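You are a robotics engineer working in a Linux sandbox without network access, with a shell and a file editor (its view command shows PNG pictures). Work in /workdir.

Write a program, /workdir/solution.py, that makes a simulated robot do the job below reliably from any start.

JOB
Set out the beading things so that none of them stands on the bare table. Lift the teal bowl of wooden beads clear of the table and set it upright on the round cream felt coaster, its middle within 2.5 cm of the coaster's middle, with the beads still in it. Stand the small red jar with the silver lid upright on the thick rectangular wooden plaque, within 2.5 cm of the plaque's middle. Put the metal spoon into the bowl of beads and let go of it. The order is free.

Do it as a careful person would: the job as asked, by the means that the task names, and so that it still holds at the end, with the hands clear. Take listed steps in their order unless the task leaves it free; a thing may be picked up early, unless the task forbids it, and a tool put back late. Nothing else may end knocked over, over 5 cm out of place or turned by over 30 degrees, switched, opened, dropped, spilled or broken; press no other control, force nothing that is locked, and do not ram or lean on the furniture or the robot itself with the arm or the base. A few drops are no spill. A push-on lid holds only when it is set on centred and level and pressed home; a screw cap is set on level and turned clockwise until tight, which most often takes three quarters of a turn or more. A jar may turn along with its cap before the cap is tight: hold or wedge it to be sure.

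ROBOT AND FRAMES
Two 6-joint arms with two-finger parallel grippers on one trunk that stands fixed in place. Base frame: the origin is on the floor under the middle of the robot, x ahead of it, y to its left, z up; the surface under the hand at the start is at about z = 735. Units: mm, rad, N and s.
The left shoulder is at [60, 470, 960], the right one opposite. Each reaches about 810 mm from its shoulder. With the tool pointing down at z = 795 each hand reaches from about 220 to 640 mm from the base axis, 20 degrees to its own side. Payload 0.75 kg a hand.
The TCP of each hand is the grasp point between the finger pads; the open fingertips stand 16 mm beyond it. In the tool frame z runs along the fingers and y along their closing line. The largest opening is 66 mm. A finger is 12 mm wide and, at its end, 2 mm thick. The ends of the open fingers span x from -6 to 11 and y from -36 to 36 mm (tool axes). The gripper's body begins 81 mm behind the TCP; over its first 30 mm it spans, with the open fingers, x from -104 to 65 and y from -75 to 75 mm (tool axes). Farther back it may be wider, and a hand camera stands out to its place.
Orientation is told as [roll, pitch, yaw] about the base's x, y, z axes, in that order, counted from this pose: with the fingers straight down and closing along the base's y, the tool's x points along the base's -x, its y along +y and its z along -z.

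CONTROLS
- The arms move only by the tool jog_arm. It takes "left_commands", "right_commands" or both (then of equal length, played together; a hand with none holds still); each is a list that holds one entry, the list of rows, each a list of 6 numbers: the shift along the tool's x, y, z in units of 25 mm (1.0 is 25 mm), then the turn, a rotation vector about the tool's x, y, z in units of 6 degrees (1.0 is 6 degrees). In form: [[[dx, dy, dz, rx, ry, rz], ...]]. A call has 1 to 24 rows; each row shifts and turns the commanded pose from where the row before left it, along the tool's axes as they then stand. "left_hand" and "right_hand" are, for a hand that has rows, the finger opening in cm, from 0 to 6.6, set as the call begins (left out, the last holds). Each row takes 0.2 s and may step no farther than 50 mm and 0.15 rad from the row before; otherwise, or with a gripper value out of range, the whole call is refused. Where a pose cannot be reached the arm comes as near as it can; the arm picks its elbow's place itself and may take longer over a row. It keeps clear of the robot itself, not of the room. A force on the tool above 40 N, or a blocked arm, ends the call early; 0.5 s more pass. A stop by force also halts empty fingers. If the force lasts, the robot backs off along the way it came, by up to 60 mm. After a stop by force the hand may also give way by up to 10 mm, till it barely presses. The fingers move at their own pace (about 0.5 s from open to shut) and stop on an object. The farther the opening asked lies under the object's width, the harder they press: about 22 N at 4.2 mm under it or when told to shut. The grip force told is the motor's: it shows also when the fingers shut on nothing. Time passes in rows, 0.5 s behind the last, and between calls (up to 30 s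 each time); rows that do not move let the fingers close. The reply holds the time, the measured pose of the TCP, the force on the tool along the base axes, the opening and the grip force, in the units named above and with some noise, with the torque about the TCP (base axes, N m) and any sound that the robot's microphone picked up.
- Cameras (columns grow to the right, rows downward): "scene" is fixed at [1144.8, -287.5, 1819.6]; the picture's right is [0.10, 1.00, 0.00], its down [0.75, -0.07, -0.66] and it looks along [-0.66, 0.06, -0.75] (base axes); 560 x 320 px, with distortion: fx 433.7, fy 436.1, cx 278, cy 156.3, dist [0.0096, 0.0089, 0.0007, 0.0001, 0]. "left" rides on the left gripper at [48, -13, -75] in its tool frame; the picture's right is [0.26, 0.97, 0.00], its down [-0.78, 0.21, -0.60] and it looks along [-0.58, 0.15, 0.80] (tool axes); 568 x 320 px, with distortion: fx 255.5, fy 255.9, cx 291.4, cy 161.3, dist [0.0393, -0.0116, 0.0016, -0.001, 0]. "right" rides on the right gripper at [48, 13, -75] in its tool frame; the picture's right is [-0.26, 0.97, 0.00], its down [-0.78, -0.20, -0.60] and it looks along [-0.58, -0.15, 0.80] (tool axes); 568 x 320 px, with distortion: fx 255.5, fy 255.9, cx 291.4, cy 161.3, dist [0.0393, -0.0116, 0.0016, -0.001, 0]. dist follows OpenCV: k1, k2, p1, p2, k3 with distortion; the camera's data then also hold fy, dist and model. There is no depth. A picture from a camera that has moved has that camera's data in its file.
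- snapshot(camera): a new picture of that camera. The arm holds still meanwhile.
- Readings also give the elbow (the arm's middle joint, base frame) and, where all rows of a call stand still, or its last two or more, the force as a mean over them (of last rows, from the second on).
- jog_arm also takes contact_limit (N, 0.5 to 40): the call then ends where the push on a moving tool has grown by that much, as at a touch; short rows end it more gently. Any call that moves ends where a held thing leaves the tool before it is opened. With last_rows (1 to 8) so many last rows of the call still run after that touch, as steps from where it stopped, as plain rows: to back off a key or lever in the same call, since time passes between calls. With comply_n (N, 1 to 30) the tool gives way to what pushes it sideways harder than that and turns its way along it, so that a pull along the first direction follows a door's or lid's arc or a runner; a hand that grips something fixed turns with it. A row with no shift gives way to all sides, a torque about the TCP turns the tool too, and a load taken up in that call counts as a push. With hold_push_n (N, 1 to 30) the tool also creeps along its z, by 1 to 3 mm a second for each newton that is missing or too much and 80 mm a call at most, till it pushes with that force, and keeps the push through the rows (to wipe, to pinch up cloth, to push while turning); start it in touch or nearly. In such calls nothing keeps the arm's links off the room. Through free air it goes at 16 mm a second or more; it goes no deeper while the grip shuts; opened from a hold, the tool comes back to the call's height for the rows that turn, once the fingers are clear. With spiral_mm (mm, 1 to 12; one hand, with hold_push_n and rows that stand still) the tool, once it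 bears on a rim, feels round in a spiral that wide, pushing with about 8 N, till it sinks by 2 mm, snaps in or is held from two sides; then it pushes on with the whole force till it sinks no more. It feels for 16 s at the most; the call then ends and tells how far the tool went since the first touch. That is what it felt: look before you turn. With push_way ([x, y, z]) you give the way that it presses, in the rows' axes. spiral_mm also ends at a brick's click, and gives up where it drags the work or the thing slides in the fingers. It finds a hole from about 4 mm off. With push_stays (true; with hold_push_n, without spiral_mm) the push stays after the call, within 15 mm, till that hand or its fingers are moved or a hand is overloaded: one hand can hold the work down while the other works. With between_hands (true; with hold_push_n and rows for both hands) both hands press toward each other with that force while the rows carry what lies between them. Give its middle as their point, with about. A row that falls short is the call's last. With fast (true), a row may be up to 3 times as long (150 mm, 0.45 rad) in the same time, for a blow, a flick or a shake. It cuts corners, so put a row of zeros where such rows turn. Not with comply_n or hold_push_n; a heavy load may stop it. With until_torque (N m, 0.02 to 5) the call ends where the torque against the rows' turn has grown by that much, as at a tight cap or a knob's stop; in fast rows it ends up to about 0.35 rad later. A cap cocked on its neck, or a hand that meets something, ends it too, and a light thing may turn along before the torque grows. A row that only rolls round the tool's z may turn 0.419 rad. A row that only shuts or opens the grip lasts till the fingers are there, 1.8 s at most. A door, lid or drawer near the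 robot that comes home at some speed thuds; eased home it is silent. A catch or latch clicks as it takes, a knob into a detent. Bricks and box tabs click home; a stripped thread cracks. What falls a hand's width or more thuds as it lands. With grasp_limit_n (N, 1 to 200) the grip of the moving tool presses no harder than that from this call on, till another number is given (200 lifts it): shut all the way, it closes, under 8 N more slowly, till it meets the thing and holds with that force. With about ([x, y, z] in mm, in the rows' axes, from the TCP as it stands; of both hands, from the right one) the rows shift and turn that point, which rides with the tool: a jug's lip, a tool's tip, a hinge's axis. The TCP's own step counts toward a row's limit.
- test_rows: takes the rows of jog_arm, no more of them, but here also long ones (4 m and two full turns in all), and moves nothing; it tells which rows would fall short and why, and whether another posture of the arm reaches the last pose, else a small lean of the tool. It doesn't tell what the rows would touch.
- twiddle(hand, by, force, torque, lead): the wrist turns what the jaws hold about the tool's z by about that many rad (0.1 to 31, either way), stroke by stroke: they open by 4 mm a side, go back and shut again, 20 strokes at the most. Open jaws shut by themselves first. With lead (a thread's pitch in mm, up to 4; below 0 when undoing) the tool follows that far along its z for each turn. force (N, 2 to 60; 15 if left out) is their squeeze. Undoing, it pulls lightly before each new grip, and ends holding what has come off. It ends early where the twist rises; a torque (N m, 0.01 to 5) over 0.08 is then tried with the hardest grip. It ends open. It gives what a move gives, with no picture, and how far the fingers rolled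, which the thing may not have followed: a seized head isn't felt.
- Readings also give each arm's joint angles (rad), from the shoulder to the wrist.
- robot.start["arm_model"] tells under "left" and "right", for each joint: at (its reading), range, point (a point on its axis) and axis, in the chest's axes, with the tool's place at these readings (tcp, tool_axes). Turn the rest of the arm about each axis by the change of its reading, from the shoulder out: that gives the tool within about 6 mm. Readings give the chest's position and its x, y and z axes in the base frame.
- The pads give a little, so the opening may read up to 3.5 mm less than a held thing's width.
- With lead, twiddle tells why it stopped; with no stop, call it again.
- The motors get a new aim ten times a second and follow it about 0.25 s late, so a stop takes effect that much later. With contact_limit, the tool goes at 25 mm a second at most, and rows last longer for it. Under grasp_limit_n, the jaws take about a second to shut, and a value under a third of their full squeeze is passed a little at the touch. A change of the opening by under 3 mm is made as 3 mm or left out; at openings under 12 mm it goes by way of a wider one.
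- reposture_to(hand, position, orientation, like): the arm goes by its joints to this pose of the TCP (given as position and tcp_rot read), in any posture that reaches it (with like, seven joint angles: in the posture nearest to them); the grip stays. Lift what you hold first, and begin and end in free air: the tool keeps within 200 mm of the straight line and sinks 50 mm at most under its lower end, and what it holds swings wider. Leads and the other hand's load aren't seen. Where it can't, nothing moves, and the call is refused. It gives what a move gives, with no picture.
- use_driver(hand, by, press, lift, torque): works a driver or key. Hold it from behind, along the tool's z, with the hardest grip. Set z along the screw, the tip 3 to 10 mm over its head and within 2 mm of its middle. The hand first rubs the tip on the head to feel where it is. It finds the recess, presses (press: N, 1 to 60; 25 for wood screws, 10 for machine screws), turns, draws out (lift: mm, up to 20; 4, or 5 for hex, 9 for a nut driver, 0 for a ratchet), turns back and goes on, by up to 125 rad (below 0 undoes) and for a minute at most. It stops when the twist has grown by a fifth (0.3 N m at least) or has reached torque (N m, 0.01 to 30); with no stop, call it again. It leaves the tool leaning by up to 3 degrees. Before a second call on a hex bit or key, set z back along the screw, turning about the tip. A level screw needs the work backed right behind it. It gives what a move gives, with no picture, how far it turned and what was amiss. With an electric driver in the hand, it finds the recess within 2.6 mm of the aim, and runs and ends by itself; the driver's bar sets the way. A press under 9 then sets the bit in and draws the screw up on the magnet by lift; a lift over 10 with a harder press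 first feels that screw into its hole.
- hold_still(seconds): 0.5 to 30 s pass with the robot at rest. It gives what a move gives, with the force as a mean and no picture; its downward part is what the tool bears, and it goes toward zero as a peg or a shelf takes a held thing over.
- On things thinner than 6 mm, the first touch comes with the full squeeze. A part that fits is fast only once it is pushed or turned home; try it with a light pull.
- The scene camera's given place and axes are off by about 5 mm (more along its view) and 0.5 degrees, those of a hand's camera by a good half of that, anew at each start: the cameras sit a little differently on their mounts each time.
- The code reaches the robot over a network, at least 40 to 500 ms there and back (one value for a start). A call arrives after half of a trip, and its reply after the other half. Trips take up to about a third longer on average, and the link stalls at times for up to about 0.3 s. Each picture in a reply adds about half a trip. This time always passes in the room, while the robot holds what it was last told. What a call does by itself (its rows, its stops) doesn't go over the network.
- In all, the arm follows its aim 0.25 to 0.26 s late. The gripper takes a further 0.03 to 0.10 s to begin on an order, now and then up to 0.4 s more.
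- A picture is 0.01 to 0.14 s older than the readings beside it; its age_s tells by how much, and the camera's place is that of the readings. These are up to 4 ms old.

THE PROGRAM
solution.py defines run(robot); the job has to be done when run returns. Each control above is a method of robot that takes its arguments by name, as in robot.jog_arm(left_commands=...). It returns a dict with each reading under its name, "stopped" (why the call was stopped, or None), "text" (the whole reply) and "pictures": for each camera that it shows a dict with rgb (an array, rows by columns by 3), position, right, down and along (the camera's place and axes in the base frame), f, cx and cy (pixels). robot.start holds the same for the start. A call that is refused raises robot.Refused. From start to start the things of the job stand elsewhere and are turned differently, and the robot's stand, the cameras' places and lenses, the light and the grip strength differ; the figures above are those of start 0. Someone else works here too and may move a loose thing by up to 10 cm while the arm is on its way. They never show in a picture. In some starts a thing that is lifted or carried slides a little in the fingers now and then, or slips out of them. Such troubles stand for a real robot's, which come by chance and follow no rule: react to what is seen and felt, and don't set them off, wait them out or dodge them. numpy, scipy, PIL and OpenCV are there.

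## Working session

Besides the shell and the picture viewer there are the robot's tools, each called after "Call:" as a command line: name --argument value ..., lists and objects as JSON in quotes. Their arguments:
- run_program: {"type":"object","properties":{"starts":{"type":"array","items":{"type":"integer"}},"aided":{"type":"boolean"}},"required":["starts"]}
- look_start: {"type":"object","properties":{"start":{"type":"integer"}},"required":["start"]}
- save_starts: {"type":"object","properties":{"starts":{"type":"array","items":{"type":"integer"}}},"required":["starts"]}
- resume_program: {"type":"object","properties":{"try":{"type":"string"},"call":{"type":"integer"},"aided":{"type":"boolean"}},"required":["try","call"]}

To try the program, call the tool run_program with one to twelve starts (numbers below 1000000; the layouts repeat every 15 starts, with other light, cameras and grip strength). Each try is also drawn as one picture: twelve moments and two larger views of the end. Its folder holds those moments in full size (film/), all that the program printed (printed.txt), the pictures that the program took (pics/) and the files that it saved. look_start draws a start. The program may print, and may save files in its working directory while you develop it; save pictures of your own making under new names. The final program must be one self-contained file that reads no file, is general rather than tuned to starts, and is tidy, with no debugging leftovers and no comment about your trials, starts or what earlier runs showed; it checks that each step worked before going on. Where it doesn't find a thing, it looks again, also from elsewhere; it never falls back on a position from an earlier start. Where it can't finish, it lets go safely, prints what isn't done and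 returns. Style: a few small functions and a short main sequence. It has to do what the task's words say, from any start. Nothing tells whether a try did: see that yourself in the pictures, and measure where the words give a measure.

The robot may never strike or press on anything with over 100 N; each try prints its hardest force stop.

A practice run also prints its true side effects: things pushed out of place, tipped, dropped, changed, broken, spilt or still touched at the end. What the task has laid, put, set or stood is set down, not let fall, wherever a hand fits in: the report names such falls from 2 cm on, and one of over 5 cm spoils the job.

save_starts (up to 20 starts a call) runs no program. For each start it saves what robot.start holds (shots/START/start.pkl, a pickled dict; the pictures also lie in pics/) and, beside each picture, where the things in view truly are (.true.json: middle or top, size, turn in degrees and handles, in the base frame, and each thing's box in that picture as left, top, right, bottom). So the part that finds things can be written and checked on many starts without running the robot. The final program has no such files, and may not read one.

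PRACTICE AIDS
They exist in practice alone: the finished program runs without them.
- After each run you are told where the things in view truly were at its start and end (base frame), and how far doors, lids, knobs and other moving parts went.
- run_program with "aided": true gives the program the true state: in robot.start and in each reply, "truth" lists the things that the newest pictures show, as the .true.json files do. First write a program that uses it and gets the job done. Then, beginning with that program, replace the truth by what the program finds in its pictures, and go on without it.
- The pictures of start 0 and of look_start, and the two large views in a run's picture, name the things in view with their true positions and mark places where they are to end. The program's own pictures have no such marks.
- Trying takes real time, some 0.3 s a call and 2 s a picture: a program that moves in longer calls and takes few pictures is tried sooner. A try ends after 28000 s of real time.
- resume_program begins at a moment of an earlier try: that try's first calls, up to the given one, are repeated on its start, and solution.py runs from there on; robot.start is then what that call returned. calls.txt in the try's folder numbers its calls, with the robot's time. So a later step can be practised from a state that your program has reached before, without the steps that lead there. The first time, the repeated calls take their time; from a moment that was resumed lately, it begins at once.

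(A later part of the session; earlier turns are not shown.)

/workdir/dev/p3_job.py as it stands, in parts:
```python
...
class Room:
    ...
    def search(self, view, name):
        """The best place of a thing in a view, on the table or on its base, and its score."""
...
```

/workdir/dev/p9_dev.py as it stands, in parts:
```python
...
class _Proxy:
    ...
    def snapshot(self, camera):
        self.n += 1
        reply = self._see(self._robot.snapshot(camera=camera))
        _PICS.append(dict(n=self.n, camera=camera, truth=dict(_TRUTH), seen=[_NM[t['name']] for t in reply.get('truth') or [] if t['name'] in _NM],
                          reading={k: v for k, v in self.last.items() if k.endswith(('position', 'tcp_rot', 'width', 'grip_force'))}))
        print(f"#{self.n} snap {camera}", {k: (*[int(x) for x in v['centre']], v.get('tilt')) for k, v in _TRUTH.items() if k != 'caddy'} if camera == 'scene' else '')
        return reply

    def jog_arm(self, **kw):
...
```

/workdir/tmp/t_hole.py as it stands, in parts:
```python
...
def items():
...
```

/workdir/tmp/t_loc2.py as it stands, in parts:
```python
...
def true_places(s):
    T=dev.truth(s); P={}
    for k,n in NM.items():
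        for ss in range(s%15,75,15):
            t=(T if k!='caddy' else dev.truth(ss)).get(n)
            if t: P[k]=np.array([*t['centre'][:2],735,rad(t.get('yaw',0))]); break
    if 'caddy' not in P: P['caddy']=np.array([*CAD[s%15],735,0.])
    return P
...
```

```bash
cd /workdir && cat dev/p3_job.py dev/p9_dev.py dev/build.py
```

```text
# ---------------------------------------------------------------- acting

SET_OUT = ["plaque", "jar", "bowl", "coaster"]


class Trouble(Exception):
    """A step did not go as planned: look again and start it anew."""


class Arm:
    def __init__(self, robot, side):
        self.robot, self.side, self.reading = robot, side, robot.start
        out = np.sign(SHOULDER[side][1])
        self.home = np.r_[330, out * 446, 1070, 0, rad(-25), out * rad(-20)]
        self.lookout = np.r_[330, out * 170, 1070, 0, rad(5), out * rad(-20)]

    @property
    def pose(self):
        yaw, roll, pitch = Rotation.from_euler("xyz", self.reading[self.side + "_tcp_rot"]).as_euler("ZXY")
        return np.r_[self.reading[self.side + "_position"], roll, pitch, yaw]

    @property
    def width(self):
        return self.reading[self.side + "_grip_width"]

    def holds(self, grip):
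        return grip.held[0] < self.width < grip.held[1] and self.reading[self.side + "_grip_force"] > 8

    def jog(self, rows, **options):
        try:
            self.reading = self.robot.jog_arm(**{self.side + "_commands": [rows.tolist()]}, **options)
        except self.robot.Refused as refusal:
            raise Trouble(refusal)
        if self.reading["stopped"]:
            raise Trouble(self.reading["stopped"])

    def grip(self, opening):
        """Sets the fingers. A stop by force halts them, so that is tried again."""
        for _ in range(3):
            with suppress(Trouble):
                return self.jog(np.zeros((4, 6)), **{self.side + "_hand": opening / 10})
        raise Trouble("the fingers do not move")

    def follow(self, path, pace=20):
        """Runs through the poses, at up to pace mm a row."""
        poses = [self.pose]
        for goal in path:
            change = abs(polar(self.side, goal) - polar(self.side, poses[-1]))
            count = max(np.linalg.norm((goal - poses[-1])[:3]) / pace, (change[0] + change[3:].sum()) / 0.13)
            poses.extend(between(self.side, poses[-1], goal, int(count) + 1)[1:])
        axes = tool_axes(poses)
        inward = axes[:-1].transpose(0, 2, 1)
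        rows = np.hstack([np.einsum("nij,nj->ni", inward, np.diff(poses, axis=0)[:, :3]) / 25,
                          Rotation.from_matrix(inward @ axes[1:]).as_rotvec() / rad(6)])
        for part in np.array_split(rows, (len(rows) + 23) // 24):
            self.jog(part)

    def move(self, goal, within):
        """Goes to a near pose, and makes up for what the joints' friction swallows."""
        for _ in range(4):
            if np.linalg.norm((goal - self.pose)[:3]) < within:
                return
            self.follow([goal], 12)
        if np.linalg.norm((goal - self.pose)[:3]) > within + 8:
            raise Trouble("the hand did not arrive")

    def travel(self, goal, places, load=None, within=10):
        if np.linalg.norm((goal - self.pose)[:3]) > within:
            self.follow(route(self.side, self.pose, goal, places, load)[1:], 20 if load else 35)
            self.move(goal, within)

    def step(self, over, rise):
        """A short step up or down that also steers the hand over a pose."""
        error = np.r_[(over - self.pose)[:2], 0, wrap(over - self.pose)[3:]]
        self.follow([raised(self.pose + 0.4 * error, rise)])

    def lower(self, goal, beyond):
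        """Steps down over the goal till something bears the hand, or it is that far beyond the goal."""
        heights, forces = [self.pose[2]], []
        while heights[-1] > goal[2] - beyond and len(heights) < 60:
            self.step(goal, -3)
            heights.append(self.pose[2])
            if heights[0] - heights[-1] > 4 or len(heights) > 9:  # the joints' slack is taken up
                forces.append(self.reading[self.side + "_wrist_force"][2])
                steps, push = (3, 7) if heights[-1] < goal[2] + 8 else (5, 14)
                stalled = len(forces) > steps and heights[-1 - steps] - heights[-1] < 0.8 * steps
                if stalled or forces[-1] > np.median(forces) + push:
                    break
        log("lower", np.round(np.array(heights[-7:]) - goal[2], 1), np.array(forces[-5:]), np.median(forces), len(heights))  # DEV

    def withdraw(self):
        """Rises straight up till the fingers are above the things."""
        start = self.pose
        for _ in range(24):
            if self.pose[2] < TABLE + 110:
                self.step(start, 7)

    def view(self):
        picture = self.robot.snapshot(camera=self.side)["pictures"][self.side]
        return View(picture, backed(self.pose, -16)[:3])


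class Room:
    """Where the things are, as far as the cameras have shown."""

    def __init__(self, robot):
        self.robot, self.arms = robot, {side: Arm(robot, side) for side in SHOULDER}
        self.places, self.scene = {}, View(robot.start["pictures"]["scene"])
        self.offset, self.offsets = np.zeros(4), []  # from the scene camera's reckoning to a hand's; all seen so far
        self.setbacks, self.spoon_yaw = 0, None

    def undone(self):
        def done(name, base):
            if name == "spoon":
                return "handle" in self.places
            return {name, base} <= set(self.places) and apart(self.places[name], self.places[base]) < 17

        return [name for name, handling in HANDLING.items() if not done(name, handling.base)]

    def missing(self, names):
        return [name for name in names if name not in self.places]

    def search(self, view, name):
        """The best place of a thing in a view, on the table or on its base, and its score."""
        spots = grid(self.places[name], 128, 128, 4) if name in self.places else WORKTOP
        if view.fingertips is not None:
            spots = spots[np.hypot(*(spots - view.fingertips[:2]).T) < 430]
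        others = without(self.places, name, "handle")
        for other, place in others.items():
            if {name, other} not in ({"jar", "plaque"}, {"bowl", "coaster"}):
                spots = spots[np.hypot(*(spots - place[:2]).T) > BULK[other][0][0] - 5]
        if name == "spoon":
            view = view.blanked((place, *cylinder) for other, place in others.items() for cylinder in BULK[other][:2])
        place, score = view.find(LOOKS[name], spots, TABLE)
        base = self.places.get(HANDLING[name].base) if name in ("jar", "bowl") else None
        if place is not None and base is not None and apart(place, base) < 55:
            place, score = view.near(name, np.r_[place[:2], TABLE + HANDLING[name].rest[2], 0], 24)
        log("search", name, place, round(score, 2))  # DEV
        return place, score

    def note(self, view, names):
        """Finds the things in a view. A known one counts as moved only where it shows clearly better elsewhere."""
        moved = False
        for name in names:
            look, known = LOOKS[name], self.places.get(name)
            place, score = self.search(view, name)
            if known is None and score > look.least * max(0.75, 1 - 0.04 * self.setbacks):
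                self.places[name] = place
            elif known is not None and score > max(look.least, view.match(look, np.r_[known, 0, 0][None])[0] + 0.15):
                if apart(place, known) > 10 or (name == "spoon" and abs(wrap(place - known)[3]) > 0.2):
                    self.forget(name)
                    self.places[name], moved = place, True
        return moved

    def forget(self, name):
        self.places = without(self.places, name, "handle" if name == "bowl" else name)

    def glance(self, *names):
        """Takes a scene picture. True if one of the things has moved."""
        picture = self.robot.snapshot(camera="scene")["pictures"]["scene"]
        self.scene = View({**picture, "position": picture["position"] + self.offset[:3]})
        return self.note(self.scene, names)

    def sight(self, arm, name, place, reach):
        """The thing's place as the hand's camera shows it, within reach of where it is expected."""
        found, score = arm.view().near(name, place, reach)
        log("sight", name, found, round(score, 2))  # DEV
        if score < 0.7 * LOOKS[name].least:
            self.forget(name)
            raise Trouble(f"the {name} is not where it should be")
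        return found

    def align(self, offset):
        """Takes another offset of the scene camera's reckoning, and shifts all places along."""
        step = (offset - self.offset) * [1, 1, 0, 0]
        self.places = {name: place + step for name, place in self.places.items()}
        self.offset = self.offset + step

    def park(self):
        for arm in self.arms.values():
            arm.withdraw()
            if arm.width < 60:
                arm.grip(66)
            arm.travel(arm.home, self.places, within=25)

    def look_around(self, names):
        """Looks with the hands' cameras for what the scene camera does not show clearly."""
        left, right = self.arms.values()
        for arm, pose in ((left, left.home), (left, left.lookout), (right, right.lookout), (right, right.home)):
            if self.missing(names) and (pose is arm.lookout or names == ["caddy"]):
                arm.travel(pose + [0, 0, 0, 0, 0, 0.4 * np.sin(2 * self.setbacks)], self.places, within=25)
                scenes = [self.scene]
                self.glance(*self.missing(names))
                sought = self.missing(names)
                self.note(arm.view(), sought)
                for name in set(sought) & set(self.places):  # even a faint trace in a scene picture is more exact
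                    traces = [scene.near(name, self.places[name], 48) for scene in (*scenes, self.scene)]
                    place, score = max(traces, key=lambda trace: trace[1])
                    log("trace", name, place, round(score, 2))  # DEV
                    if score > (0.4 if name == "caddy" else 0.8) * LOOKS[name].least:
                        self.places[name] = place
                self.park()

    def peek(self):
        """Looks into the bowl from above for the spoon, which hides some of the beads."""
        bowl = self.places["bowl"]
        plan = choose("bowl", self.places, [bowl], whim=self.setbacks)
        arm = self.arms[plan.side]
        arm.travel(viewpoint(holding(bowl, plan.pick_yaw, plan.grip.pose)[0, 0], bowl, FAR), self.places)
        view = arm.view()
        place, score = view.near("bowl", bowl, 36)
        log("peek", round(score, 2), None if place is None else view.covered_beads(place))  # DEV
        if score > 0.7 * LOOKS["bowl"].least and view.covered_beads(place) > 150:
            self.places["handle"] = bowl - 70 * np.r_[np.cos(self.spoon_yaw), np.sin(self.spoon_yaw), 0, 0]
        self.park()

    def survey(self):
        """With the hands out of the way, looks for all things."""
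        if self.offsets:
            self.align(np.mean(self.offsets, axis=0))
        self.park()
        self.glance(*self.missing(["caddy"]))
        self.look_around(["caddy"])
        self.note(self.scene, SET_OUT)
        self.look_around(SET_OUT)
        if "handle" not in self.places:
            self.note(self.scene, ["spoon"])
        if self.spoon_yaw is not None and self.missing(["bowl", "spoon", "handle"]) == ["spoon", "handle"]:
            self.peek()
        if "handle" not in self.places:
            self.look_around(["spoon"])


def best_plan(room, name):
    """The way to the thing's base; or to a free spot, if it covers that base or the move is easier in two grips."""
    places, base = room.places, HANDLING[name].base
    if room.missing([name, base]):
        raise Trouble(f"the {name} or the {base} is not to be seen")
    covers = name != "spoon" and apart(places[name], places[base]) < BULK[name][0][0] + 45
    plan, spots = choose(name, places, whim=room.setbacks), free_spots(name, places)
    if (covers or plan.cost > 12) and len(spots):
        first = choose(name, places, spots, whim=room.setbacks)
        second = choose(name, {**places, name: np.r_[first.spot[:3], first.put_yaw]})
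        if covers or first.cost + second.cost + 3 < plan.cost:
            plan = first
    log("plan", plan.name, plan.side, round(plan.cost, 1), plan.grip.pose[:3], np.degrees([*plan.grip.pose[3:], plan.pick_yaw, plan.put_yaw]), plan.spot, "off", room.offset)  # DEV
    return plan


def prepare(room, name):
    """Plans a move, and makes it exact by a close look at the base with the hand that is to do it."""
    def check_reach(cost):
        if cost > INFEASIBLE * (1 + min(room.setbacks, 5) / 10):
            raise Trouble(f"the {name} cannot be moved this way")

    plan = best_plan(room, name)
    check_reach(plan.cost)
    if plan.spot is None:
        arm, (place, pose) = room.arms[plan.side], goal_of(plan, room.places)
        arm.travel(viewpoint(pose, place, NEAR), room.places)
        room.align(room.offset + room.sight(arm, HANDLING[name].base, place, 42) - place)
        room.offsets.append(room.offset)
        check_reach(strain(plan.side, raised(goal_of(plan, room.places)[1], HOVER), {}))
    return plan


def goal_of(plan, places):
    """The place on which the thing is to be set, and the hand's pose that does so."""
    handling = HANDLING[plan.name]
    place, rest = (places[handling.base], handling.rest) if plan.spot is None else (plan.spot, (0, 0, 0, 0))
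    return place, holding(place, plan.put_yaw, plan.grip.pose, rest)[0, 0]


def take(room, arm, plan):
    """Closes in on the thing under the hand's camera and grips it. Returns the hand's pose."""
    name, place = plan.name, room.places[plan.name]

    def pose():
        return holding(place, place[3] if name == "spoon" else plan.pick_yaw, plan.grip.pose)[0, 0]

    arm.travel(viewpoint(pose(), place, FAR), room.places)
    if room.glance(HANDLING[name].base, name):
        raise Trouble("something has been moved")
    place = room.sight(arm, name, place, 48)
    room.offsets.append(room.offset + place - room.places[name])
    arm.move(viewpoint(pose(), place, NEAR), within=6)
    place = room.sight(arm, name, place, 18)
    arm.grip(plan.grip.opening)
    arm.move(raised(pose(), NEAR), within=6)
    if name == "spoon":
        tilt = abs(np.sin(plan.grip.pose[3]))
        arm.lower(raised(pose(), (plan.grip.opening / 2 + 5) * tilt), 18)  # till the lower finger meets the table
        arm.grip(plan.grip.opening - 18)
        arm.step(arm.pose, -3)
    else:
        arm.lower(pose(), -1.5)
    log("grasp", name, pose(), arm.pose - pose())  # DEV
    if arm.pose[2] > pose()[2] + 20:
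        raise Trouble(f"the fingers have landed on the {name}")
    arm.grip(0)
    return pose()


def deliver(room, arm, plan):
    """Lifts the gripped thing, carries it over its goal and sets it down."""
    name = plan.name

    def check_grip():
        if not arm.holds(plan.grip):
            raise Trouble(f"the {name} is not in the fingers")

    check_grip()
    arm.move(raised(arm.pose, CARRY), within=6)
    for _ in range(3):
        check_grip()
        pose = goal_of(plan, room.places)[1]
        arm.travel(raised(pose, HOVER), room.places, plan, within=5)
        if not room.glance(HANDLING[name].base):
            break
    check_grip()
    arm.lower(pose, 3 if name == "spoon" and plan.spot is None else 12)
    log("put", name, pose, arm.pose - pose)  # DEV


def put_back(room, arm, plan, pose):
    """After a mishap, sets what the hand still holds down where it was taken, or else where it is."""
    with suppress(Trouble):
        arm.travel(raised(pose, HOVER), room.places, plan)
    with suppress(Trouble):
        arm.lower(np.r_[arm.pose[:2], pose[2], arm.pose[3:]], 12)


def transfer(room, plan):
    """Moves a thing as planned, lets go of it and looks where it came to rest."""
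    name, arm = plan.name, room.arms[plan.side]
    pose = take(room, arm, plan)
    try:
        deliver(room, arm, plan)
    except Trouble:
        if arm.holds(plan.grip):
            put_back(room, arm, plan, pose)
        raise
    finally:
        room.forget(name)
        if name == "spoon":
            room.spoon_yaw = plan.put_yaw
        if arm.width > 0.8:
            arm.grip(plan.grip.opening)
    arm.withdraw()
    if plan.spot is not None or name != "spoon":
        place = goal_of(plan, room.places)[0]
        place = np.r_[place[:2], TABLE + HANDLING[name].rest[2] * (plan.spot is None), plan.put_yaw]
        arm.move(viewpoint(arm.pose, place, 15), within=15)
        room.places[name] = room.sight(arm, name, place, 36)


def run(robot):
    room = Room(robot)
    room.note(room.scene, ["caddy", *SET_OUT])
    for _ in range(14):
        try:
            room.survey()
            if not room.undone():
                return
            transfer(room, prepare(room, room.undone()[0]))
        except Trouble as trouble:
            print("Trying again:", trouble)
            room.setbacks += 1
    with suppress(Trouble):
        room.park()
    print("Not done:", ", ".join(room.undone()))


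# ---- development hooks
import json, time as _time
_LOG, _TRUTH, _PICS = [], {}, []
_NM = {'wood bead bowl': 'bowl', 'bead jar': 'jar', 'wool coaster': 'coaster', 'wooden plaque': 'plaque', 'bead spoon': 'spoon', 'turning tool caddy basket': 'caddy'}
np.set_printoptions(precision=2, suppress=True, linewidth=250)


def log(*words):
    extra = ''
    if words[0] in ('sight', 'search', 'trace') and words[2] is not None and words[1] in _TRUTH:
        t = _TRUTH[words[1]]
        extra = f" err {np.round(words[2][:2] - t['centre'][:2], 1)} z {words[2][2] - t.get('foot_top_z', [735])[0]:.1f} tyaw {t.get('yaw')}"
    print(*words, extra)


class _Proxy:
    def __init__(self, robot):
        self._robot, self.start, self.Refused, self.n, self.last = robot, robot.start, robot.Refused, 0, robot.start
        self._see(robot.start)

    def _see(self, reply):
        for t in reply.get('truth') or []:
            if t['name'] in _NM:
                n = _NM[t['name']]
                old = _TRUTH.get(n)
                _TRUTH[n] = t
        return reply

    def snapshot(self, camera):
        self.n += 1
        reply = self._see(self._robot.snapshot(camera=camera))
        _PICS.append(dict(n=self.n, camera=camera, truth=dict(_TRUTH), seen=[_NM[t['name']] for t in reply.get('truth') or [] if t['name'] in _NM],
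                          reading={k: v for k, v in self.last.items() if k.endswith(('position', 'tcp_rot', 'width', 'grip_force'))}))
        print(f"#{self.n} snap {camera}", {k: (*[int(x) for x in v['centre']], v.get('tilt')) for k, v in _TRUTH.items() if k != 'caddy'} if camera == 'scene' else '')
        return reply

    def jog_arm(self, **kw):
        self.n += 1
        reply = self.last = self._see(self._robot.jog_arm(**kw))
        s = 'left' if 'left_commands' in kw else 'right'
        held = ''
        if reply[s + '_grip_force'] > 8:
            p = np.array(reply[s + '_position'])
            near = min((k for k in ('jar', 'bowl', 'spoon') if k in _TRUTH), key=lambda k: np.linalg.norm(_TRUTH[k]['centre'] - p), default=None)
            if near:
                R = Rotation.from_euler('xyz', reply[s + '_tcp_rot']).as_matrix() * [-1, 1, -1]
                held = f"HELD {near} {np.round(R.T @ (_TRUTH[near]['centre'] - p))} tilt {_TRUTH[near].get('tilt')}"
        sound = [f'{k}={v}' for k, v in reply.items() if 'sound' in k or 'hear' in k]
        print(f"  #{self.n} {s[0]} t{reply['clock']} n{len(kw[s + '_commands'][0])}", reply[s + '_position'], np.degrees(reply[s + '_tcp_rot']).round().astype(int),
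              'F', reply[s + '_wrist_force'], 'w', reply[s + '_grip_width'], reply[s + '_grip_force'], held, *sound, 'STOP ' + reply['stopped'] if reply['stopped'] else '')
        return reply


_run = run


def run(robot):
    try:
        _run(_Proxy(robot))
    finally:
        json.dump(_PICS, open('pics.json', 'w'), default=lambda o: np.asarray(o).tolist())
    print('\n' * 1500)
import sys
final = len(sys.argv) > 1
s = ''.join(open(f'/workdir/dev/{p}.py').read() for p in ('p0_head', 'p1_vision', 'p2_plan', 'p3_job'))
if final: s = ''.join(l for l in s.splitlines(True) if not l.rstrip().endswith('# DEV'))
else: s += open('/workdir/dev/p9_dev.py').read()
open('/workdir/solution.py', 'w').write(s)
print(len(s.splitlines()), 'lines')
```

```bash
cd /workdir && ls; ls tries 2>/dev/null | tail -30; cat tmp/sm.py; cat tmp/lg.py; cat tmp/t_plan5.py
```

```text
dev
dev_v1
dev_v2
pics
runs
shots
solution.py
start0
tmp
# one-screen summary of runs: sm.py PREFIX
import sys,glob,re,json,numpy as np
for d in sorted(glob.glob(f'/workdir/runs/{sys.argv[1]}*'),key=lambda d:int(d.split('start')[-1])):
    L=[l.rstrip() for l in open(d+'/printed.txt') if l.strip()]; n=0; out=[]; fmax=0; last=None
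    for l in L:
        m=re.match(r'\s*#(\d+)',l)
        if m: n=int(m.group(1))
        l=re.sub(r' +',' ',l).replace('[ ','[').replace(' ]',']').replace(', ',',')
        w=l.split()
        if l.startswith('plan'): 
            x=f"{w[1]}/{w[2][0]}{float(w[3]):.0f}"+('' if 'None' in l else '*')
            if out and out[-1].startswith('\n  '+w[1]) and out[-1].count(' ')==2: out.pop()
            out.append('\n  '+x)
        elif l.startswith('sight'):
            m=re.search(r'\] ([-\d.]+) ?(err (\[.*?\]))?',l); out.append(f"{w[1][:2]}:{m.group(1) if m else 'none'}"+(str(np.round([float(v) for v in m.group(3)[1:-1].split()]).astype(int).tolist()).replace(' ','') if m and m.group(3) else ''))
        elif l.startswith(('grasp','put')): out.append(f"{w[0]}{float(re.findall(r'\[(.*?)\]',l)[1].split()[2]):+.0f}")
        elif l.startswith('peek'): out.append('peek:'+w[-1])
        elif l.startswith('trace'): out.append('trace:'+w[1]+l[l.index(']')+1:l.index(' z ') if ' z ' in l else None] if ']' in l else 'trace:none')
        elif l.startswith(('Trying','Not done','Trace')): out.append(f'<<{n} {l[:110]}>>')
        elif 'sound' in l: out.append(f'<<{n} {l[l.index("sound"):][:60]}>>')
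        m=re.search(r' F \[(.*?)\]',l)
        if m: fmax=max(fmax,np.linalg.norm([float(v) for v in m.group(1).split(',')]))
        if 'snap scene' in l: last=l
    T=eval(last[last.index('{'):]) if last and '{' in last else {}
    e=lambda a,b: f"{np.hypot(T[a][0]-T[b][0],T[a][1]-T[b][1]):.0f}" if a in T and b in T else '?'
    print(d.split('/')[-1],f"calls {n} Fmax {fmax:.0f} jar {e('jar','plaque')} bowl {e('bowl','coaster')} spoon {e('spoon','bowl')}",*out)
import sys,re,glob
# usage: lg.py RUN [from to]  : condensed; with range: full lines
d=glob.glob(f'/workdir/runs/{sys.argv[1]}')[0]; L=[l.rstrip() for l in open(d+'/printed.txt') if l.strip()]
n=0
for l in L:
    m=re.match(r'\s*#(\d+)',l)
    if m: n=int(m.group(1))
    l=re.sub(r'np\.float64\(([-\d.]+?\.\d\d)\d*\)',r'\1',l); l=re.sub(r' +',' ',l).replace('[ ','[').replace(' ]',']').replace(', ',',')
    if len(sys.argv)>3:
        if int(sys.argv[2])<=n<=int(sys.argv[3]) and not l.startswith('search'): print(l[:200])
    elif not l.startswith((' #','#','search')) or 'STOP' in l or 'sound' in l: print(n,l[:200])
from t_loc2 import true_places
import sys
exec(''.join(open(f'/workdir/dev/{p}.py').read() for p in ('p0_head','p1_vision','p2_plan','p3_job')))
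log=lambda *a:None
from multiprocessing import Pool
class R:
    setbacks=0; offset=0
    def missing(s,n): return []
def one(s):
    out=[]
    for d in ((0,0),(12,0),(0,12),(0,-12)):
        P=true_places(s); P['jar']=P['plaque']+[0,0,16,0]; P['bowl']=P['coaster']+[0,0,12,0]
        r=R(); r.places={k:v+[*d,0,0] for k,v in P.items()}; p=best_plan(r,'spoon')
        t=f"{p.side[0]}{p.cost:5.1f} x{(p.grip.pose[:3]+16*tool_axes(p.grip.pose)[:,2])[0]:3.0f} {np.degrees(p.grip.pose[3]):3.0f},{np.degrees(p.grip.pose[4]):3.0f}"
        if p.spot is not None:
            q=choose('spoon',{**r.places,'spoon':np.r_[p.spot[:3],p.put_yaw]}); t+=f" via {p.spot[0]:.0f},{p.spot[1]:.0f} {q.side[0]}{q.cost:.0f}"
        out.append(t.ljust(40))
    return f'{s:2d} '+'|'.join(out)
if __name__=='__main__': print('\n'.join(Pool(2).map(one,range(15))))
```

```bash
cd /workdir && ls runs | tr '\n' ' '; python tmp/sm.py 014; cat tmp/t_loc2.py | head -30
python - <<'E'
import glob,re,numpy as np
# true spoon sights vs. false ones
ok=[];bad=[]
for d in sorted(glob.glob('/workdir/runs/01[0-4]*')):
    for l in open(d+'/printed.txt'):
        if l.startswith('sight spoon') and ' err ' in l:
            m=re.search(r'\] ([-\d.]+) +err \[(.*?)\]',l); e=np.hypot(*[float(v) for v in m.group(2).split()])
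            (ok if e<25 else bad).append((float(m.group(1)),round(e),d[-12:]))
print(sorted(s for s,_,_ in ok)); print(sorted(bad))
E
```

```text
002_start0 006_start0 007_start0 008_start0 008_start1 008_start6 009_start0 009_start1 009_start2 010_start0 010_start2 010_start8 011_start10 011_start14 011_start3 011_start4 011_start5 011_start7 012_start14 012_start22 012_start3 012_start4 013_start14 013_start3 013_start49 013_start5 013_start58 013_start8 014_start14 014_start26 014_start49 014_start5 014_start7 014_start8 014_start5 calls 517 Fmax 36 jar 6 bowl 1 spoon 32 
  jar/r2 pl:1.02[-8,-5] ja:0.87[-4,14] ja:0.92[-1,9] grasp-1 put-4 ja:0.7[-6,-2] 
  jar/r3* ja:0.73[-9,2] ja:0.75[-7,-3] grasp+1 put+6 ja:0.82[0,3] 
  jar/r1 pl:1.11[-5,-3] ja:0.75[-10,-5] ja:0.9[-5,-10] grasp-2 put-1 ja:0.64[2,-2] 
  bowl/r0 co:0.86[11,0] bo:0.86[5,1] bo:0.89[7,2] grasp+0 put-4 bo:0.85[11,0] 
  spoon/r10* sp:1.47[-4,-3] sp:0.34[-39,28] <<308 Trying again: the spoon is not where it should be>> 
  spoon/r12* sp:1.51[-2,-7] sp:1.41[5,0] grasp+14 <<351 Trying again: the spoon is not in the fingers>> 
  spoon/r15* sp:1.42[-5,-1] sp:1.43[-1,-8] grasp+4 put+8 sp:1.19[-17,12] 
  spoon/r2 bo:0.96[-6,5] sp:1.42[-10,3] sp:1.37[-4,-1] grasp+1 put-0 peek:928
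014_start7 calls 376 Fmax 33 jar 1 bowl 1 spoon 30 
  jar/r1 pl:1.1[-1,0] ja:0.91[1,7] ja:none <<12 Trying again: the jar is not where it should be>> 
  jar/r2 pl:1.12[2,2] ja:0.9[-5,0] ja:0.96[-5,2] grasp-1 put+4 ja:0.72[4,5] 
  bowl/l1 co:0.86[-5,-7] bo:1.1[-5,-2] bo:1.03[-4,-2] grasp-1 put-2 bo:0.92[-7,-5] 
  spoon/r10* sp:1.51[-3,6] sp:1.45[1,12] grasp+5 put-1 sp:1.28[-11,8] 
  spoon/r2 bo:1.06[4,2] sp:1.48[8,-5] sp:1.47[5,-3] grasp-2 <<285 Trying again: stopped in row 5 (right hand): the held thing left the tool; the commanded pose is now the measu>> 
  spoon/r2 bo:1.07[1,1] sp:1.48[7,-8] sp:1.4[3,-5] grasp-2 put-4 peek:1090
014_start8 calls 248 Fmax 34 jar 0 bowl 12 spoon 22 trace:spoon 1.14 err [3.7 -3.3] 
  jar/r1 pl:1.04[-2,-5] ja:0.77[-4,-2] ja:0.89[-4,-5] grasp-1 put-0 ja:0.79[3,-4] 
  bowl/r0 co:0.83[4,-4] bo:1.01[4,-8] bo:0.94[3,-8] grasp+1 put-2 bo:0.86[6,-4] 
  spoon/l8 bo:0.92[5,9] sp:1.4[4,11] sp:1.34[2,7] grasp-2 put-5 peek:634
014_start14 calls 335 Fmax 34 jar 4 bowl 14 spoon 390 
  jar/r2 pl:1.06[9,3] ja:0.76[5,-3] ja:0.87[3,-3] grasp+1 put-0 ja:0.71[6,2] 
  bowl/r1 co:0.83[5,-9] bo:0.94[0,3] bo:0.98[1,2] grasp-0 put-7 bo:0.84[2,1] 
  spoon/l10* sp:1.43[7,-11] sp:1.29[7,-3] grasp+8 <<203 Trying again: the spoon is not in the fingers>> 
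  spoon/l23* sp:1.37[6,-9] sp:1.29[7,-4] grasp+10 <<255 Trying again: the spoon is not in the fingers>> 
  spoon/l1272* <<277 Trying again: the spoon cannot be moved this way>> 
  spoon/l1273* sp:1.38[6,-8] sp:1.26[7,-4] grasp+12 <<306 Trying again: the spoon is not in the fingers>> 
  spoon/l2210* <<328 Trying again: the spoon cannot be moved this way>> 
  spoon/l2209* <<329 Trying again: the spoon cannot be moved this way>> 
  spoon/l2209* <<330 Trying again: the spoon cannot be moved this way>> 
  spoon/l2213* <<331 Trying again: the spoon cannot be moved this way>> 
  spoon/l2212* <<332 Trying again: the spoon cannot be moved this way>> 
  spoon/l2214* <<333 Trying again: the spoon cannot be moved this way>> 
  spoon/l2216* <<334 Trying again: the spoon cannot be moved this way>> 
  spoon/l2215* <<335 Trying again: the spoon cannot be moved this way>> <<335 Not done: spoon>>
014_start26 calls 273 Fmax 34 jar 9 bowl 6 spoon 360 trace:spoon 0.96 err [-5.3 -6.2] 
  jar/r1 pl:1.13[-8,-4] ja:0.94[5,1] ja:0.98[5,-2] grasp+1 put+1 ja:0.81[4,0] 
  bowl/l1 co:0.8[-1,-9] bo:1.16[-8,-3] bo:1.06[-7,0] grasp+0 put+2 bo:0.93[-2,-9] 
  spoon/l12 bo:0.9[0,-8] <<162 Trying again: something has been moved>> 
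  spoon/l12 bo:1.01[-2,-12] sp:0.67[-17,-86] <<170 Trying again: the spoon is not where it should be>> trace:spoon 0.96 err [-5.5 0.1] 
  spoon/l14 bo:0.93[1,-7] <<181 Trying again: something has been moved>> 
  spoon/l13 bo:0.97[-2,-10] sp:0.76[-9,-86] sp:none <<191 Trying again: the spoon is not where it should be>> 
  spoon/r2 bo:1.02[-4,-5] sp:0.34[-302,-439] <<215 Trying again: the spoon is not where it should be>> 
  spoon/r2 bo:1.08[-4,-5] sp:none <<223 Trying again: the spoon is not where it should be>> 
  spoon/r2 bo:0.99[-3,-5] sp:0.43[-165,-491] <<231 Trying again: the spoon is not where it should be>> 
  spoon/r2 bo:1.02[-4,-3] sp:0.4[-169,-487] <<240 Trying again: the spoon is not where it should be>> 
  spoon/r2 bo:0.93[-3,-6] sp:0.4[-175,-497] <<248 Trying again: the spoon is not where it should be>> 
  spoon/r2 bo:1.0[1,-6] sp:0.34[-123,-498] <<256 Trying again: the spoon is not where it should be>> 
  spoon/r2 bo:1.04[-4,-3] sp:none <<263 Trying again: the spoon is not where it should be>> 
  spoon/r2 bo:0.97[-5,-3] sp:0.36[-178,-502] <<272 Trying again: the spoon is not where it should be>> <<273 Not done: spoon>>
014_start49 calls 377 Fmax 37 jar 1 bowl 10 spoon 27 
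  jar/r1 pl:1.15[0,0] ja:0.83[1,0] ja:none <<12 Trying again: the jar is not where it should be>> 
  jar/r2 pl:1.06[0,2] ja:0.86[1,11] ja:0.92[3,7] grasp+1 put+2 ja:0.81[4,1] 
  bowl/r0 co:0.8[7,-5] bo:1.02[5,2] bo:1.0[4,2] grasp-1 put-4 bo:0.88[4,-2] 
  spoon/l10* sp:1.26[9,5] sp:1.32[5,0] grasp+5 <<204 Trying again: the spoon is not in the fingers>> 
  spoon/l8* sp:1.41[8,1] sp:1.45[6,-3] grasp+6 put+3 sp:1.34[4,-7] 
  spoon/r3 bo:0.94[-1,1] sp:1.47[4,7] sp:1.43[3,7] grasp+3 put-3 peek:1200
from t_h import *
from multiprocessing import Pool
NM={'bowl':'wood bead bowl','jar':'bead jar','coaster':'wool coaster','plaque':'wooden plaque','spoon':'bead spoon','caddy':'turning tool caddy basket'}
CAD={6:(654,385),7:(704,335),9:(654,385),10:(604,335)}
def true_places(s):
    T=dev.truth(s); P={}
    for k,n in NM.items():
        for ss in range(s%15,75,15):
            t=(T if k!='caddy' else dev.truth(ss)).get(n)
            if t: P[k]=np.array([*t['centre'][:2],735,rad(t.get('yaw',0))]); break
    if 'caddy' not in P: P['caddy']=np.array([*CAD[s%15],735,0.])
    return P
def one(s):
    st=dev.load(s); P=true_places(s)
    v=View(st['pictures']['scene']); rng=np.random.default_rng(s)
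    f,sc=v.find(LOOKS['plaque'],grid(P['plaque'],32,32,4),735.); off=(f-P['plaque'])*[1,1,0,0]
    v.cues['all']=np.ones_like(v.cues['dark'])
    p=P['caddy']+off; q=p+np.r_[rng.uniform(-35,35,2),0,0]; look=LOOKS['caddy']._replace(mark=('all',400))
    fits=np.c_[grid(q,48,48,4),np.full(625,735.),np.zeros((625,3))]
    f,sc=v.refine(look,fits[v.match(look,fits).argmax()])
    u=v.pixels(look,look.outlines[0],np.r_[p,0,0][None])[0]; vis=((u>0)&(u<[560,320])).all(1).mean()
    im=v.camera['rgb'].copy()
    for qq,col in ((p,(0,255,0)),(f,(255,255,0))):
        for u in v.pixels(look,look.outlines[0],np.r_[qq,0,0][None])[0]: cv2.circle(im,(int(u[0]),int(u[1])),1,col,-1)
    cv2.putText(im,f'{s} {sc:.2f}',(3,14),0,.5,(255,255,0),1)
    return round(sc,2),round(apart(f,p)),s,round(float(vis),2),im
if __name__=='__main__':
    cv2.setNumThreads(1); R=sorted(Pool(2).map(one,range(75)),key=lambda r:r[0])
    print([r[:4] for r in R])
    dev.grid([cv2.resize(r[4],None,fx=.62,fy=.62,interpolation=cv2.INTER_AREA) for r in R[:20]],4)
[0.65, 0.99, 1.05, 1.09, 1.1, 1.11, 1.12, 1.15, 1.15, 1.17, 1.19, 1.19, 1.23, 1.25, 1.26, 1.26, 1.26, 1.27, 1.28, 1.28, 1.28, 1.28, 1.29, 1.29, 1.29, 1.29, 1.3, 1.3, 1.31, 1.32, 1.33, 1.33, 1.34, 1.34, 1.34, 1.35, 1.37, 1.37, 1.37, 1.38, 1.39, 1.4, 1.4, 1.4, 1.41, 1.41, 1.42, 1.42, 1.43, 1.43, 1.43, 1.44, 1.45, 1.45, 1.45, 1.45, 1.45, 1.45, 1.46, 1.47, 1.47, 1.47, 1.47, 1.47, 1.48, 1.48, 1.51, 1.51]
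[(0.34, 48, 's/014_start5'), (0.34, 513, '/014_start26'), (0.34, 533, '/014_start26'), (0.36, 532, '/014_start26'), (0.4, 516, '/014_start26'), (0.4, 527, '/014_start26'), (0.43, 518, '/014_start26'), (0.67, 88, '/014_start26'), (0.76, 87, '/014_start26')]
```

```bash
cd /workdir/tmp && python - <<'E'
from t_loc2 import true_places
import numpy as np
for s in range(15):
    P=true_places(s); print(s,{k:(int(v[0]),int(v[1]),int(np.degrees(v[3]))) if k=='spoon' else (int(v[0]),int(v[1])) for k,v in P.items()}, int(np.hypot(*P['spoon'][:2])))
E
python lg.py 014_start14 176 204; grep -n "snap" /workdir/runs/014_start14/printed.txt | sed -n '20,34p' | cut -c1-200; head -5 /workdir/runs/014_start14/calls.txt
```

```text
0 {'bowl': (299, -23), 'jar': (460, -418), 'coaster': (448, -294), 'plaque': (547, -147), 'spoon': (424, -110, -96), 'caddy': (604, 236)} 438
1 {'bowl': (326, 11), 'jar': (328, -291), 'coaster': (325, -173), 'plaque': (523, -280), 'spoon': (568, -46, 5), 'caddy': (604, 236)} 569
2 {'bowl': (348, 48), 'jar': (400, -335), 'coaster': (321, -213), 'plaque': (555, -266), 'spoon': (521, -1, 106), 'caddy': (604, 286)} 521
3 {'bowl': (340, 50), 'jar': (419, -302), 'coaster': (312, -185), 'plaque': (583, -27), 'spoon': (530, 110, 148), 'caddy': (654, 335)} 541
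4 {'bowl': (298, -53), 'jar': (387, -343), 'coaster': (305, -221), 'plaque': (587, -216), 'spoon': (560, 134, -131), 'caddy': (604, 335)} 575
5 {'bowl': (285, -38), 'jar': (278, -415), 'coaster': (395, -351), 'plaque': (537, -281), 'spoon': (527, 30, -85), 'caddy': (604, 235)} 527
6 {'bowl': (425, 157), 'jar': (525, -238), 'coaster': (334, -93), 'plaque': (573, -57), 'spoon': (583, 160, 66), 'caddy': (654, 385)} 604
7 {'bowl': (389, 100), 'jar': (384, -213), 'coaster': (371, -93), 'plaque': (604, -260), 'spoon': (639, -87, -151), 'caddy': (704, 335)} 644
8 {'bowl': (360, 30), 'jar': (396, -288), 'coaster': (312, -117), 'plaque': (538, -143), 'spoon': (523, 67, 156), 'caddy': (654, 285)} 527
9 {'bowl': (311, 171), 'jar': (483, -305), 'coaster': (373, -140), 'plaque': (607, -204), 'spoon': (566, 113, -138), 'caddy': (654, 385)} 577
10 {'bowl': (345, 28), 'jar': (421, -234), 'coaster': (267, -241), 'plaque': (600, -158), 'spoon': (497, 92, 103), 'caddy': (604, 335)} 505
11 {'bowl': (387, 144), 'jar': (423, -335), 'coaster': (315, -127), 'plaque': (572, -224), 'spoon': (584, 91, 77), 'caddy': (654, 335)} 591
12 {'bowl': (349, 54), 'jar': (307, -438), 'coaster': (390, -291), 'plaque': (597, -267), 'spoon': (526, -5, 83), 'caddy': (604, 236)} 526
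13 {'bowl': (270, 333), 'jar': (446, -135), 'coaster': (294, -43), 'plaque': (505, 13), 'spoon': (522, 288, -99), 'caddy': (604, 535)} 596
14 {'bowl': (264, 133), 'jar': (377, -299), 'coaster': (342, -192), 'plaque': (585, -165), 'spoon': (593, -9, 139), 'caddy': (604, 336)} 593
 #176 l t204.4 n1 [560.4,21.0,802.5] [0 -37 -40] F [3.6,-3.3,-1.9] w 52.0 0.0
 #177 l t205.2 n1 [559.7,21.7,801.9] [0 -37 -40] F [-0.6,0.2,-1.4] w 52.0 0.0
 #178 l t206.1 n1 [559.0,20.7,801.8] [0 -37 -40] F [-2.5,1.9,1.1] w 52.0 0.1
 #179 l t206.9 n1 [559.1,20.9,801.8] [0 -37 -40] F [-3.9,2.9,2.6] w 52.0 0.1
 #180 l t207.8 n1 [559.1,22.4,801.2] [0 -36 -41] F [-16.8,15.4,2.8] w 52.0 0.1
 #181 l t208.6 n1 [559.0,22.8,798.2] [0 -36 -40] F [-18.2,16.6,4.3] w 52.0 0.0
 #182 l t209.4 n1 [558.9,23.0,795.3] [0 -36 -40] F [-12.8,11.7,4.8] w 52.0 0.1
 #183 l t210.3 n1 [558.8,22.7,792.2] [0 -36 -40] F [-19.2,16.6,3.6] w 52.0 0.0
 #184 l t211.1 n1 [559.2,23.0,789.0] [0 -36 -40] F [-19.6,18.0,5.1] w 52.0 0.0
 #185 l t211.9 n1 [559.6,22.7,785.9] [0 -36 -40] F [-20.7,16.4,4.7] w 52.0 0.0
 #186 l t212.7 n1 [559.6,22.6,782.4] [0 -36 -40] F [-18.6,17.0,5.6] w 52.0 0.0
 #187 l t213.5 n1 [562.3,21.6,783.2] [0 -36 -40] F [-3.9,4.3,5.0] w 52.0 0.1
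 #188 l t214.3 n1 [561.7,20.9,781.1] [0 -37 -40] F [-1.6,3.7,3.5] w 52.0 0.1
 #189 l t215.4 n1 [560.0,21.1,777.9] [0 -36 -41] F [-6.2,5.4,4.4] w 52.0 0.0
 #190 l t216.3 n1 [559.3,21.8,775.3] [0 -36 -40] F [-9.8,9.1,3.1] w 52.0 0.0
 #191 l t217.1 n1 [557.6,23.7,767.2] [0 -35 -40] F [-18.6,17.5,4.7] w 52.0 0.0
 #192 l t218.1 n1 [559.4,22.0,768.2] [0 -36 -40] F [-0.4,0.6,4.1] w 52.0 0.0
 #193 l t218.9 n1 [559.4,23.1,764.5] [0 -36 -40] F [-9.1,8.4,6.3] w 52.0 0.1
 #194 l t219.7 n1 [558.6,21.9,762.8] [0 -36 -40] F [-6.8,4.6,6.2] w 52.0 0.1
 #195 l t220.5 n1 [558.0,22.6,756.9] [0 -36 -41] F [-16.6,14.3,6.5] w 52.0 0.1
 #196 l t221.4 n1 [558.7,22.2,756.9] [0 -36 -41] F [-19.1,16.4,9.6] w 52.0 0.0
 #197 l t222.2 n1 [559.6,21.8,756.7] [0 -36 -40] F [-23.5,21.1,12.9] w 52.0 0.1
 #198 l t223.0 n1 [560.3,21.4,756.8] [0 -36 -40] F [-18.2,18.0,12.7] w 51.9 0.1
 #199 l t223.8 n1 [560.9,20.8,756.6] [0 -37 -40] F [-15.4,15.1,13.7] w 51.9 0.0
 #200 l t224.6 n1 [561.4,20.3,756.5] [0 -37 -40] F [-17.1,15.6,13.2] w 51.9 0.1
lower [14.9 9. 9. 8.8 8.9 8.7 8.6] [9.6 12.9 12.7 13.7 13.2] 5.05 29
 #201 l t226.2 n4 [557.2,15.3,756.1] [0 -37 -40] F [-20.4,16.3,13.2] w 34.3 1.0
 #202 l t227.1 n1 [557.3,15.3,756.1] [0 -37 -40] F [-9.0,5.7,14.6] w 34.3 0.8
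grasp spoon [559.18 22.45 747.94 0. -0.63 -0.7] [-1.88 -7.15 8.16 -0. -0.01 -0.]
 #203 l t228.7 n4 [551.2,6.7,755.2] [-1 -37 -41] F [-18.4,9.3,11.5] w 0.0 15.4 HELD spoon [-35. 98. 43.] tilt 18
Trying again: the spoon is not in the fingers
 #204 l t229.5 n1 [551.2,7.5,755.4] [0 -37 -41] F [-11.6,4.7,7.1] w 0.0 15.6 HELD spoon [-36. 97. 43.] tilt 18
286:#228 snap scene {'bowl': (339, -206, 775, 0), 'coaster': (342, -192, 741, 0), 'jar': (589, -166, 784, 0), 'plaque': (585, -165, 743, 0), 'spoon': (656, 45, 742, 18)}
289:#229 snap left 
292:#231 snap left 
342:#277 snap scene {'bowl': (339, -206, 775, 0), 'coaster': (342, -192, 741, 0), 'jar': (589, -166, 784, 0), 'plaque': (585, -165, 743, 0), 'spoon': (650, 35, 742, 5)}
350:#278 snap scene {'bowl': (339, -206, 775, 0), 'coaster': (342, -192, 741, 0), 'jar': (589, -166, 784, 0), 'plaque': (585, -165, 743, 0), 'spoon': (650, 35, 742, 5)}
358:#280 snap scene {'bowl': (339, -206, 775, 0), 'coaster': (342, -192, 741, 0), 'jar': (589, -166, 784, 0), 'plaque': (585, -165, 743, 0), 'spoon': (650, 35, 742, 5)}
361:#281 snap left 
364:#283 snap left 
413:#328 snap scene {'bowl': (339, -206, 775, 0), 'coaster': (342, -192, 741, 0), 'jar': (589, -166, 784, 0), 'plaque': (585, -165, 743, 0), 'spoon': (647, 33, 742, 18)}
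421:#329 snap scene {'bowl': (339, -206, 775, 0), 'coaster': (342, -192, 741, 0), 'jar': (589, -166, 784, 0), 'plaque': (585, -165, 743, 0), 'spoon': (647, 33, 742, 18)}
429:#330 snap scene {'bowl': (339, -206, 775, 0), 'coaster': (342, -192, 741, 0), 'jar': (589, -166, 784, 0), 'plaque': (585, -165, 743, 0), 'spoon': (647, 33, 742, 18)}
437:#331 snap scene {'bowl': (339, -206, 775, 0), 'coaster': (342, -192, 741, 0), 'jar': (589, -166, 784, 0), 'plaque': (585, -165, 743, 0), 'spoon': (647, 33, 742, 18)}
445:#332 snap scene {'bowl': (339, -206, 775, 0), 'coaster': (342, -192, 741, 0), 'jar': (589, -166, 784, 0), 'plaque': (585, -165, 743, 0), 'spoon': (647, 33, 742, 18)}
453:#333 snap scene {'bowl': (339, -206, 775, 0), 'coaster': (342, -192, 741, 0), 'jar': (589, -166, 784, 0), 'plaque': (585, -165, 743, 0), 'spoon': (647, 33, 742, 18)}
461:#334 snap scene {'bowl': (339, -206, 775, 0), 'coaster': (342, -192, 741, 0), 'jar': (589, -166, 784, 0), 'plaque': (585, -165, 743, 0), 'spoon': (647, 33, 742, 18)}
1 5.8 s jog_arm
2 9.6 s jog_arm
3 13.4 s jog_arm
4 17.3 s jog_arm
5 17.4 s snapshot
```

```bash
cd /workdir && cp -r dev dev_v3 && cat > solution.py <<'E'
import numpy as np
def sp(r): return [(t['centre'],t.get('yaw'),t.get('tilt')) for t in r.get('truth') or [] if t['name']=='bead spoon']
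def run(robot):
    print(list(robot.start.keys()))
    print('start',sp(robot.start))
    r=robot.snapshot(camera='left'); print(list(r.keys())); print(sp(r))
    r=robot.snapshot(camera='scene'); print(sp(r))
    for w in (4.6,4.0,3.4,2.8,2.2,1.4,0):
        r=robot.jog_arm(left_commands=[[[0]*6]*2],left_hand=w); print(w,r['left_position'],r['left_grip_width'],r['left_grip_force'],sp(r))
    r=robot.snapshot(camera='left')
E
```

```text
(no output)
```

Call:
resume_program --try "014_start14" --call 200 --aided true

```text
start 14: the program ran to its end; ended at 234 s after 10 calls; force stops 0; side effects: none; picture: runs/015_start14/film.png
truly, at the start (base frame, mm): wood bead bowl middle [264.0, 133.0, 763.0], turned -110.0 degrees; wool coaster middle [342.0, -192.0, 741.0], turned 86.0 degrees; bead jar middle [377.0, -299.0, 768.0], turned 57.0 degrees; wooden plaque middle [585.0, -165.0, 743.0], turned -115.0 degrees; bead spoon middle [593.0, -9.0, 742.0], turned 139.0 degrees; black caddy cup middle [537.0, 297.0, 827.0], turned -90.0 degrees; felt pen middle [535.0, 382.0, 860.0], turned -90.0 degrees; black caddy cup middle [643.0, 268.0, 827.0], turned -90.0 degrees; felt pen middle [587.0, 373.0, 860.0], turned -90.0 degrees; turning tool caddy basket middle [604.0, 336.0, 804.0], turned to -0.0 degrees (shut 0.0, open 360.0); felt pen middle [641.0, 353.0, 860.0], turned -90.0 degrees; felt pen middle [544.0, 434.0, 860.0], turned -90.0 degrees; black caddy cup middle [565.0, 403.0, 827.0], turned -90.0 degrees
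truly, at the end (base frame, mm): wood bead bowl middle [339.0, -206.0, 775.0], turned -71.0 degrees; wool coaster middle [342.0, -192.0, 741.0], turned 86.0 degrees; bead jar middle [589.0, -166.0, 784.0], turned 131.0 degrees; wooden plaque middle [585.0, -165.0, 743.0], turned -115.0 degrees; bead spoon middle [656.0, 45.0, 742.0], turned 147.0 degrees; paint bottle middle [750.0, 45.0, 784.0], turned -140.0 degrees; paint bottle middle [780.0, 100.0, 784.0], turned -80.0 degrees; black caddy cup middle [643.0, 268.0, 827.0], turned -90.0 degrees; black caddy cup middle [537.0, 297.0, 827.0], turned -90.0 degrees; paper offcut middle [810.0, -160.0, 738.0], its own corners [[745.0, -104.0, 738.0], [778.0, -240.0, 738.0], [875.0, -216.0, 738.0], [842.0, -80.0, 738.0]], 100% lying open; turning tool caddy middle [604.0, 336.0, 743.0], turned -90.0 degrees; turning tool caddy basket middle [604.0, 336.0, 804.0], turned to -0.0 degrees (shut 0.0, open 360.0); felt pen middle [641.0, 353.0, 860.0], turned -90.0 degrees; felt pen middle [587.0, 373.0, 860.0], turned -90.0 degrees; felt pen middle [535.0, 382.0, 860.0], turned -90.0 degrees; black caddy cup middle [672.0, 374.0, 827.0], turned -90.0 degrees
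truly, parts that move: turning tool caddy basket turns from 0 (shut) to 360 (open) degrees: -0 at the start, -0 to -0 on the way, -0 at the end
['stopped', 'text', 'clock', 'left_position', 'left_tcp_rot', 'left_wrist_force', 'left_moment', 'left_grip_width', 'left_grip_force', 'left_joint angles', 'left_elbow', 'right_position', 'right_tcp_rot', 'right_wrist_force', 'right_moment', 'right_grip_width', 'right_grip_force', 'right_joint angles', 'right_elbow', "left joints allow a turn about the tool's z of", 'chest position', 'chest axes', 'truth', 'pictures', 'arm_model']
start [([656.0, 45.0, 742.0], 147.0, 18)]
['stopped', 'text', 'taken', 'truth', 'pictures']
[([656.0, 45.0, 742.0], 147.0, 18)]
[([656.0, 45.0, 742.0], 147.0, 18)]
4.6 [560.0, 18.3, 756.2] 46.1 0.1 [([656.0, 45.0, 742.0], 147.0, 18)]
4.0 [558.6, 16.5, 756.2] 40.1 0.3 [([656.0, 45.0, 742.0], 147.0, 18)]
3.4 [556.9, 14.7, 756.1] 34.9 0.9 [([656.0, 45.0, 742.0], 147.0, 18)]
2.8 [555.5, 12.8, 755.9] 28.2 1.5 [([656.0, 45.0, 742.0], 147.0, 18)]
2.2 [554.6, 11.5, 755.6] 23.3 2.2 [([656.0, 45.0, 742.0], 147.0, 18)]
1.4 [552.7, 9.5, 755.5] 15.1 1.7 [([656.0, 45.0, 742.0], 147.0, 18)]
0 [551.5, 7.8, 755.1] 0.0 15.6 [([656.0, 45.0, 742.0], 147.0, 18)]
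```

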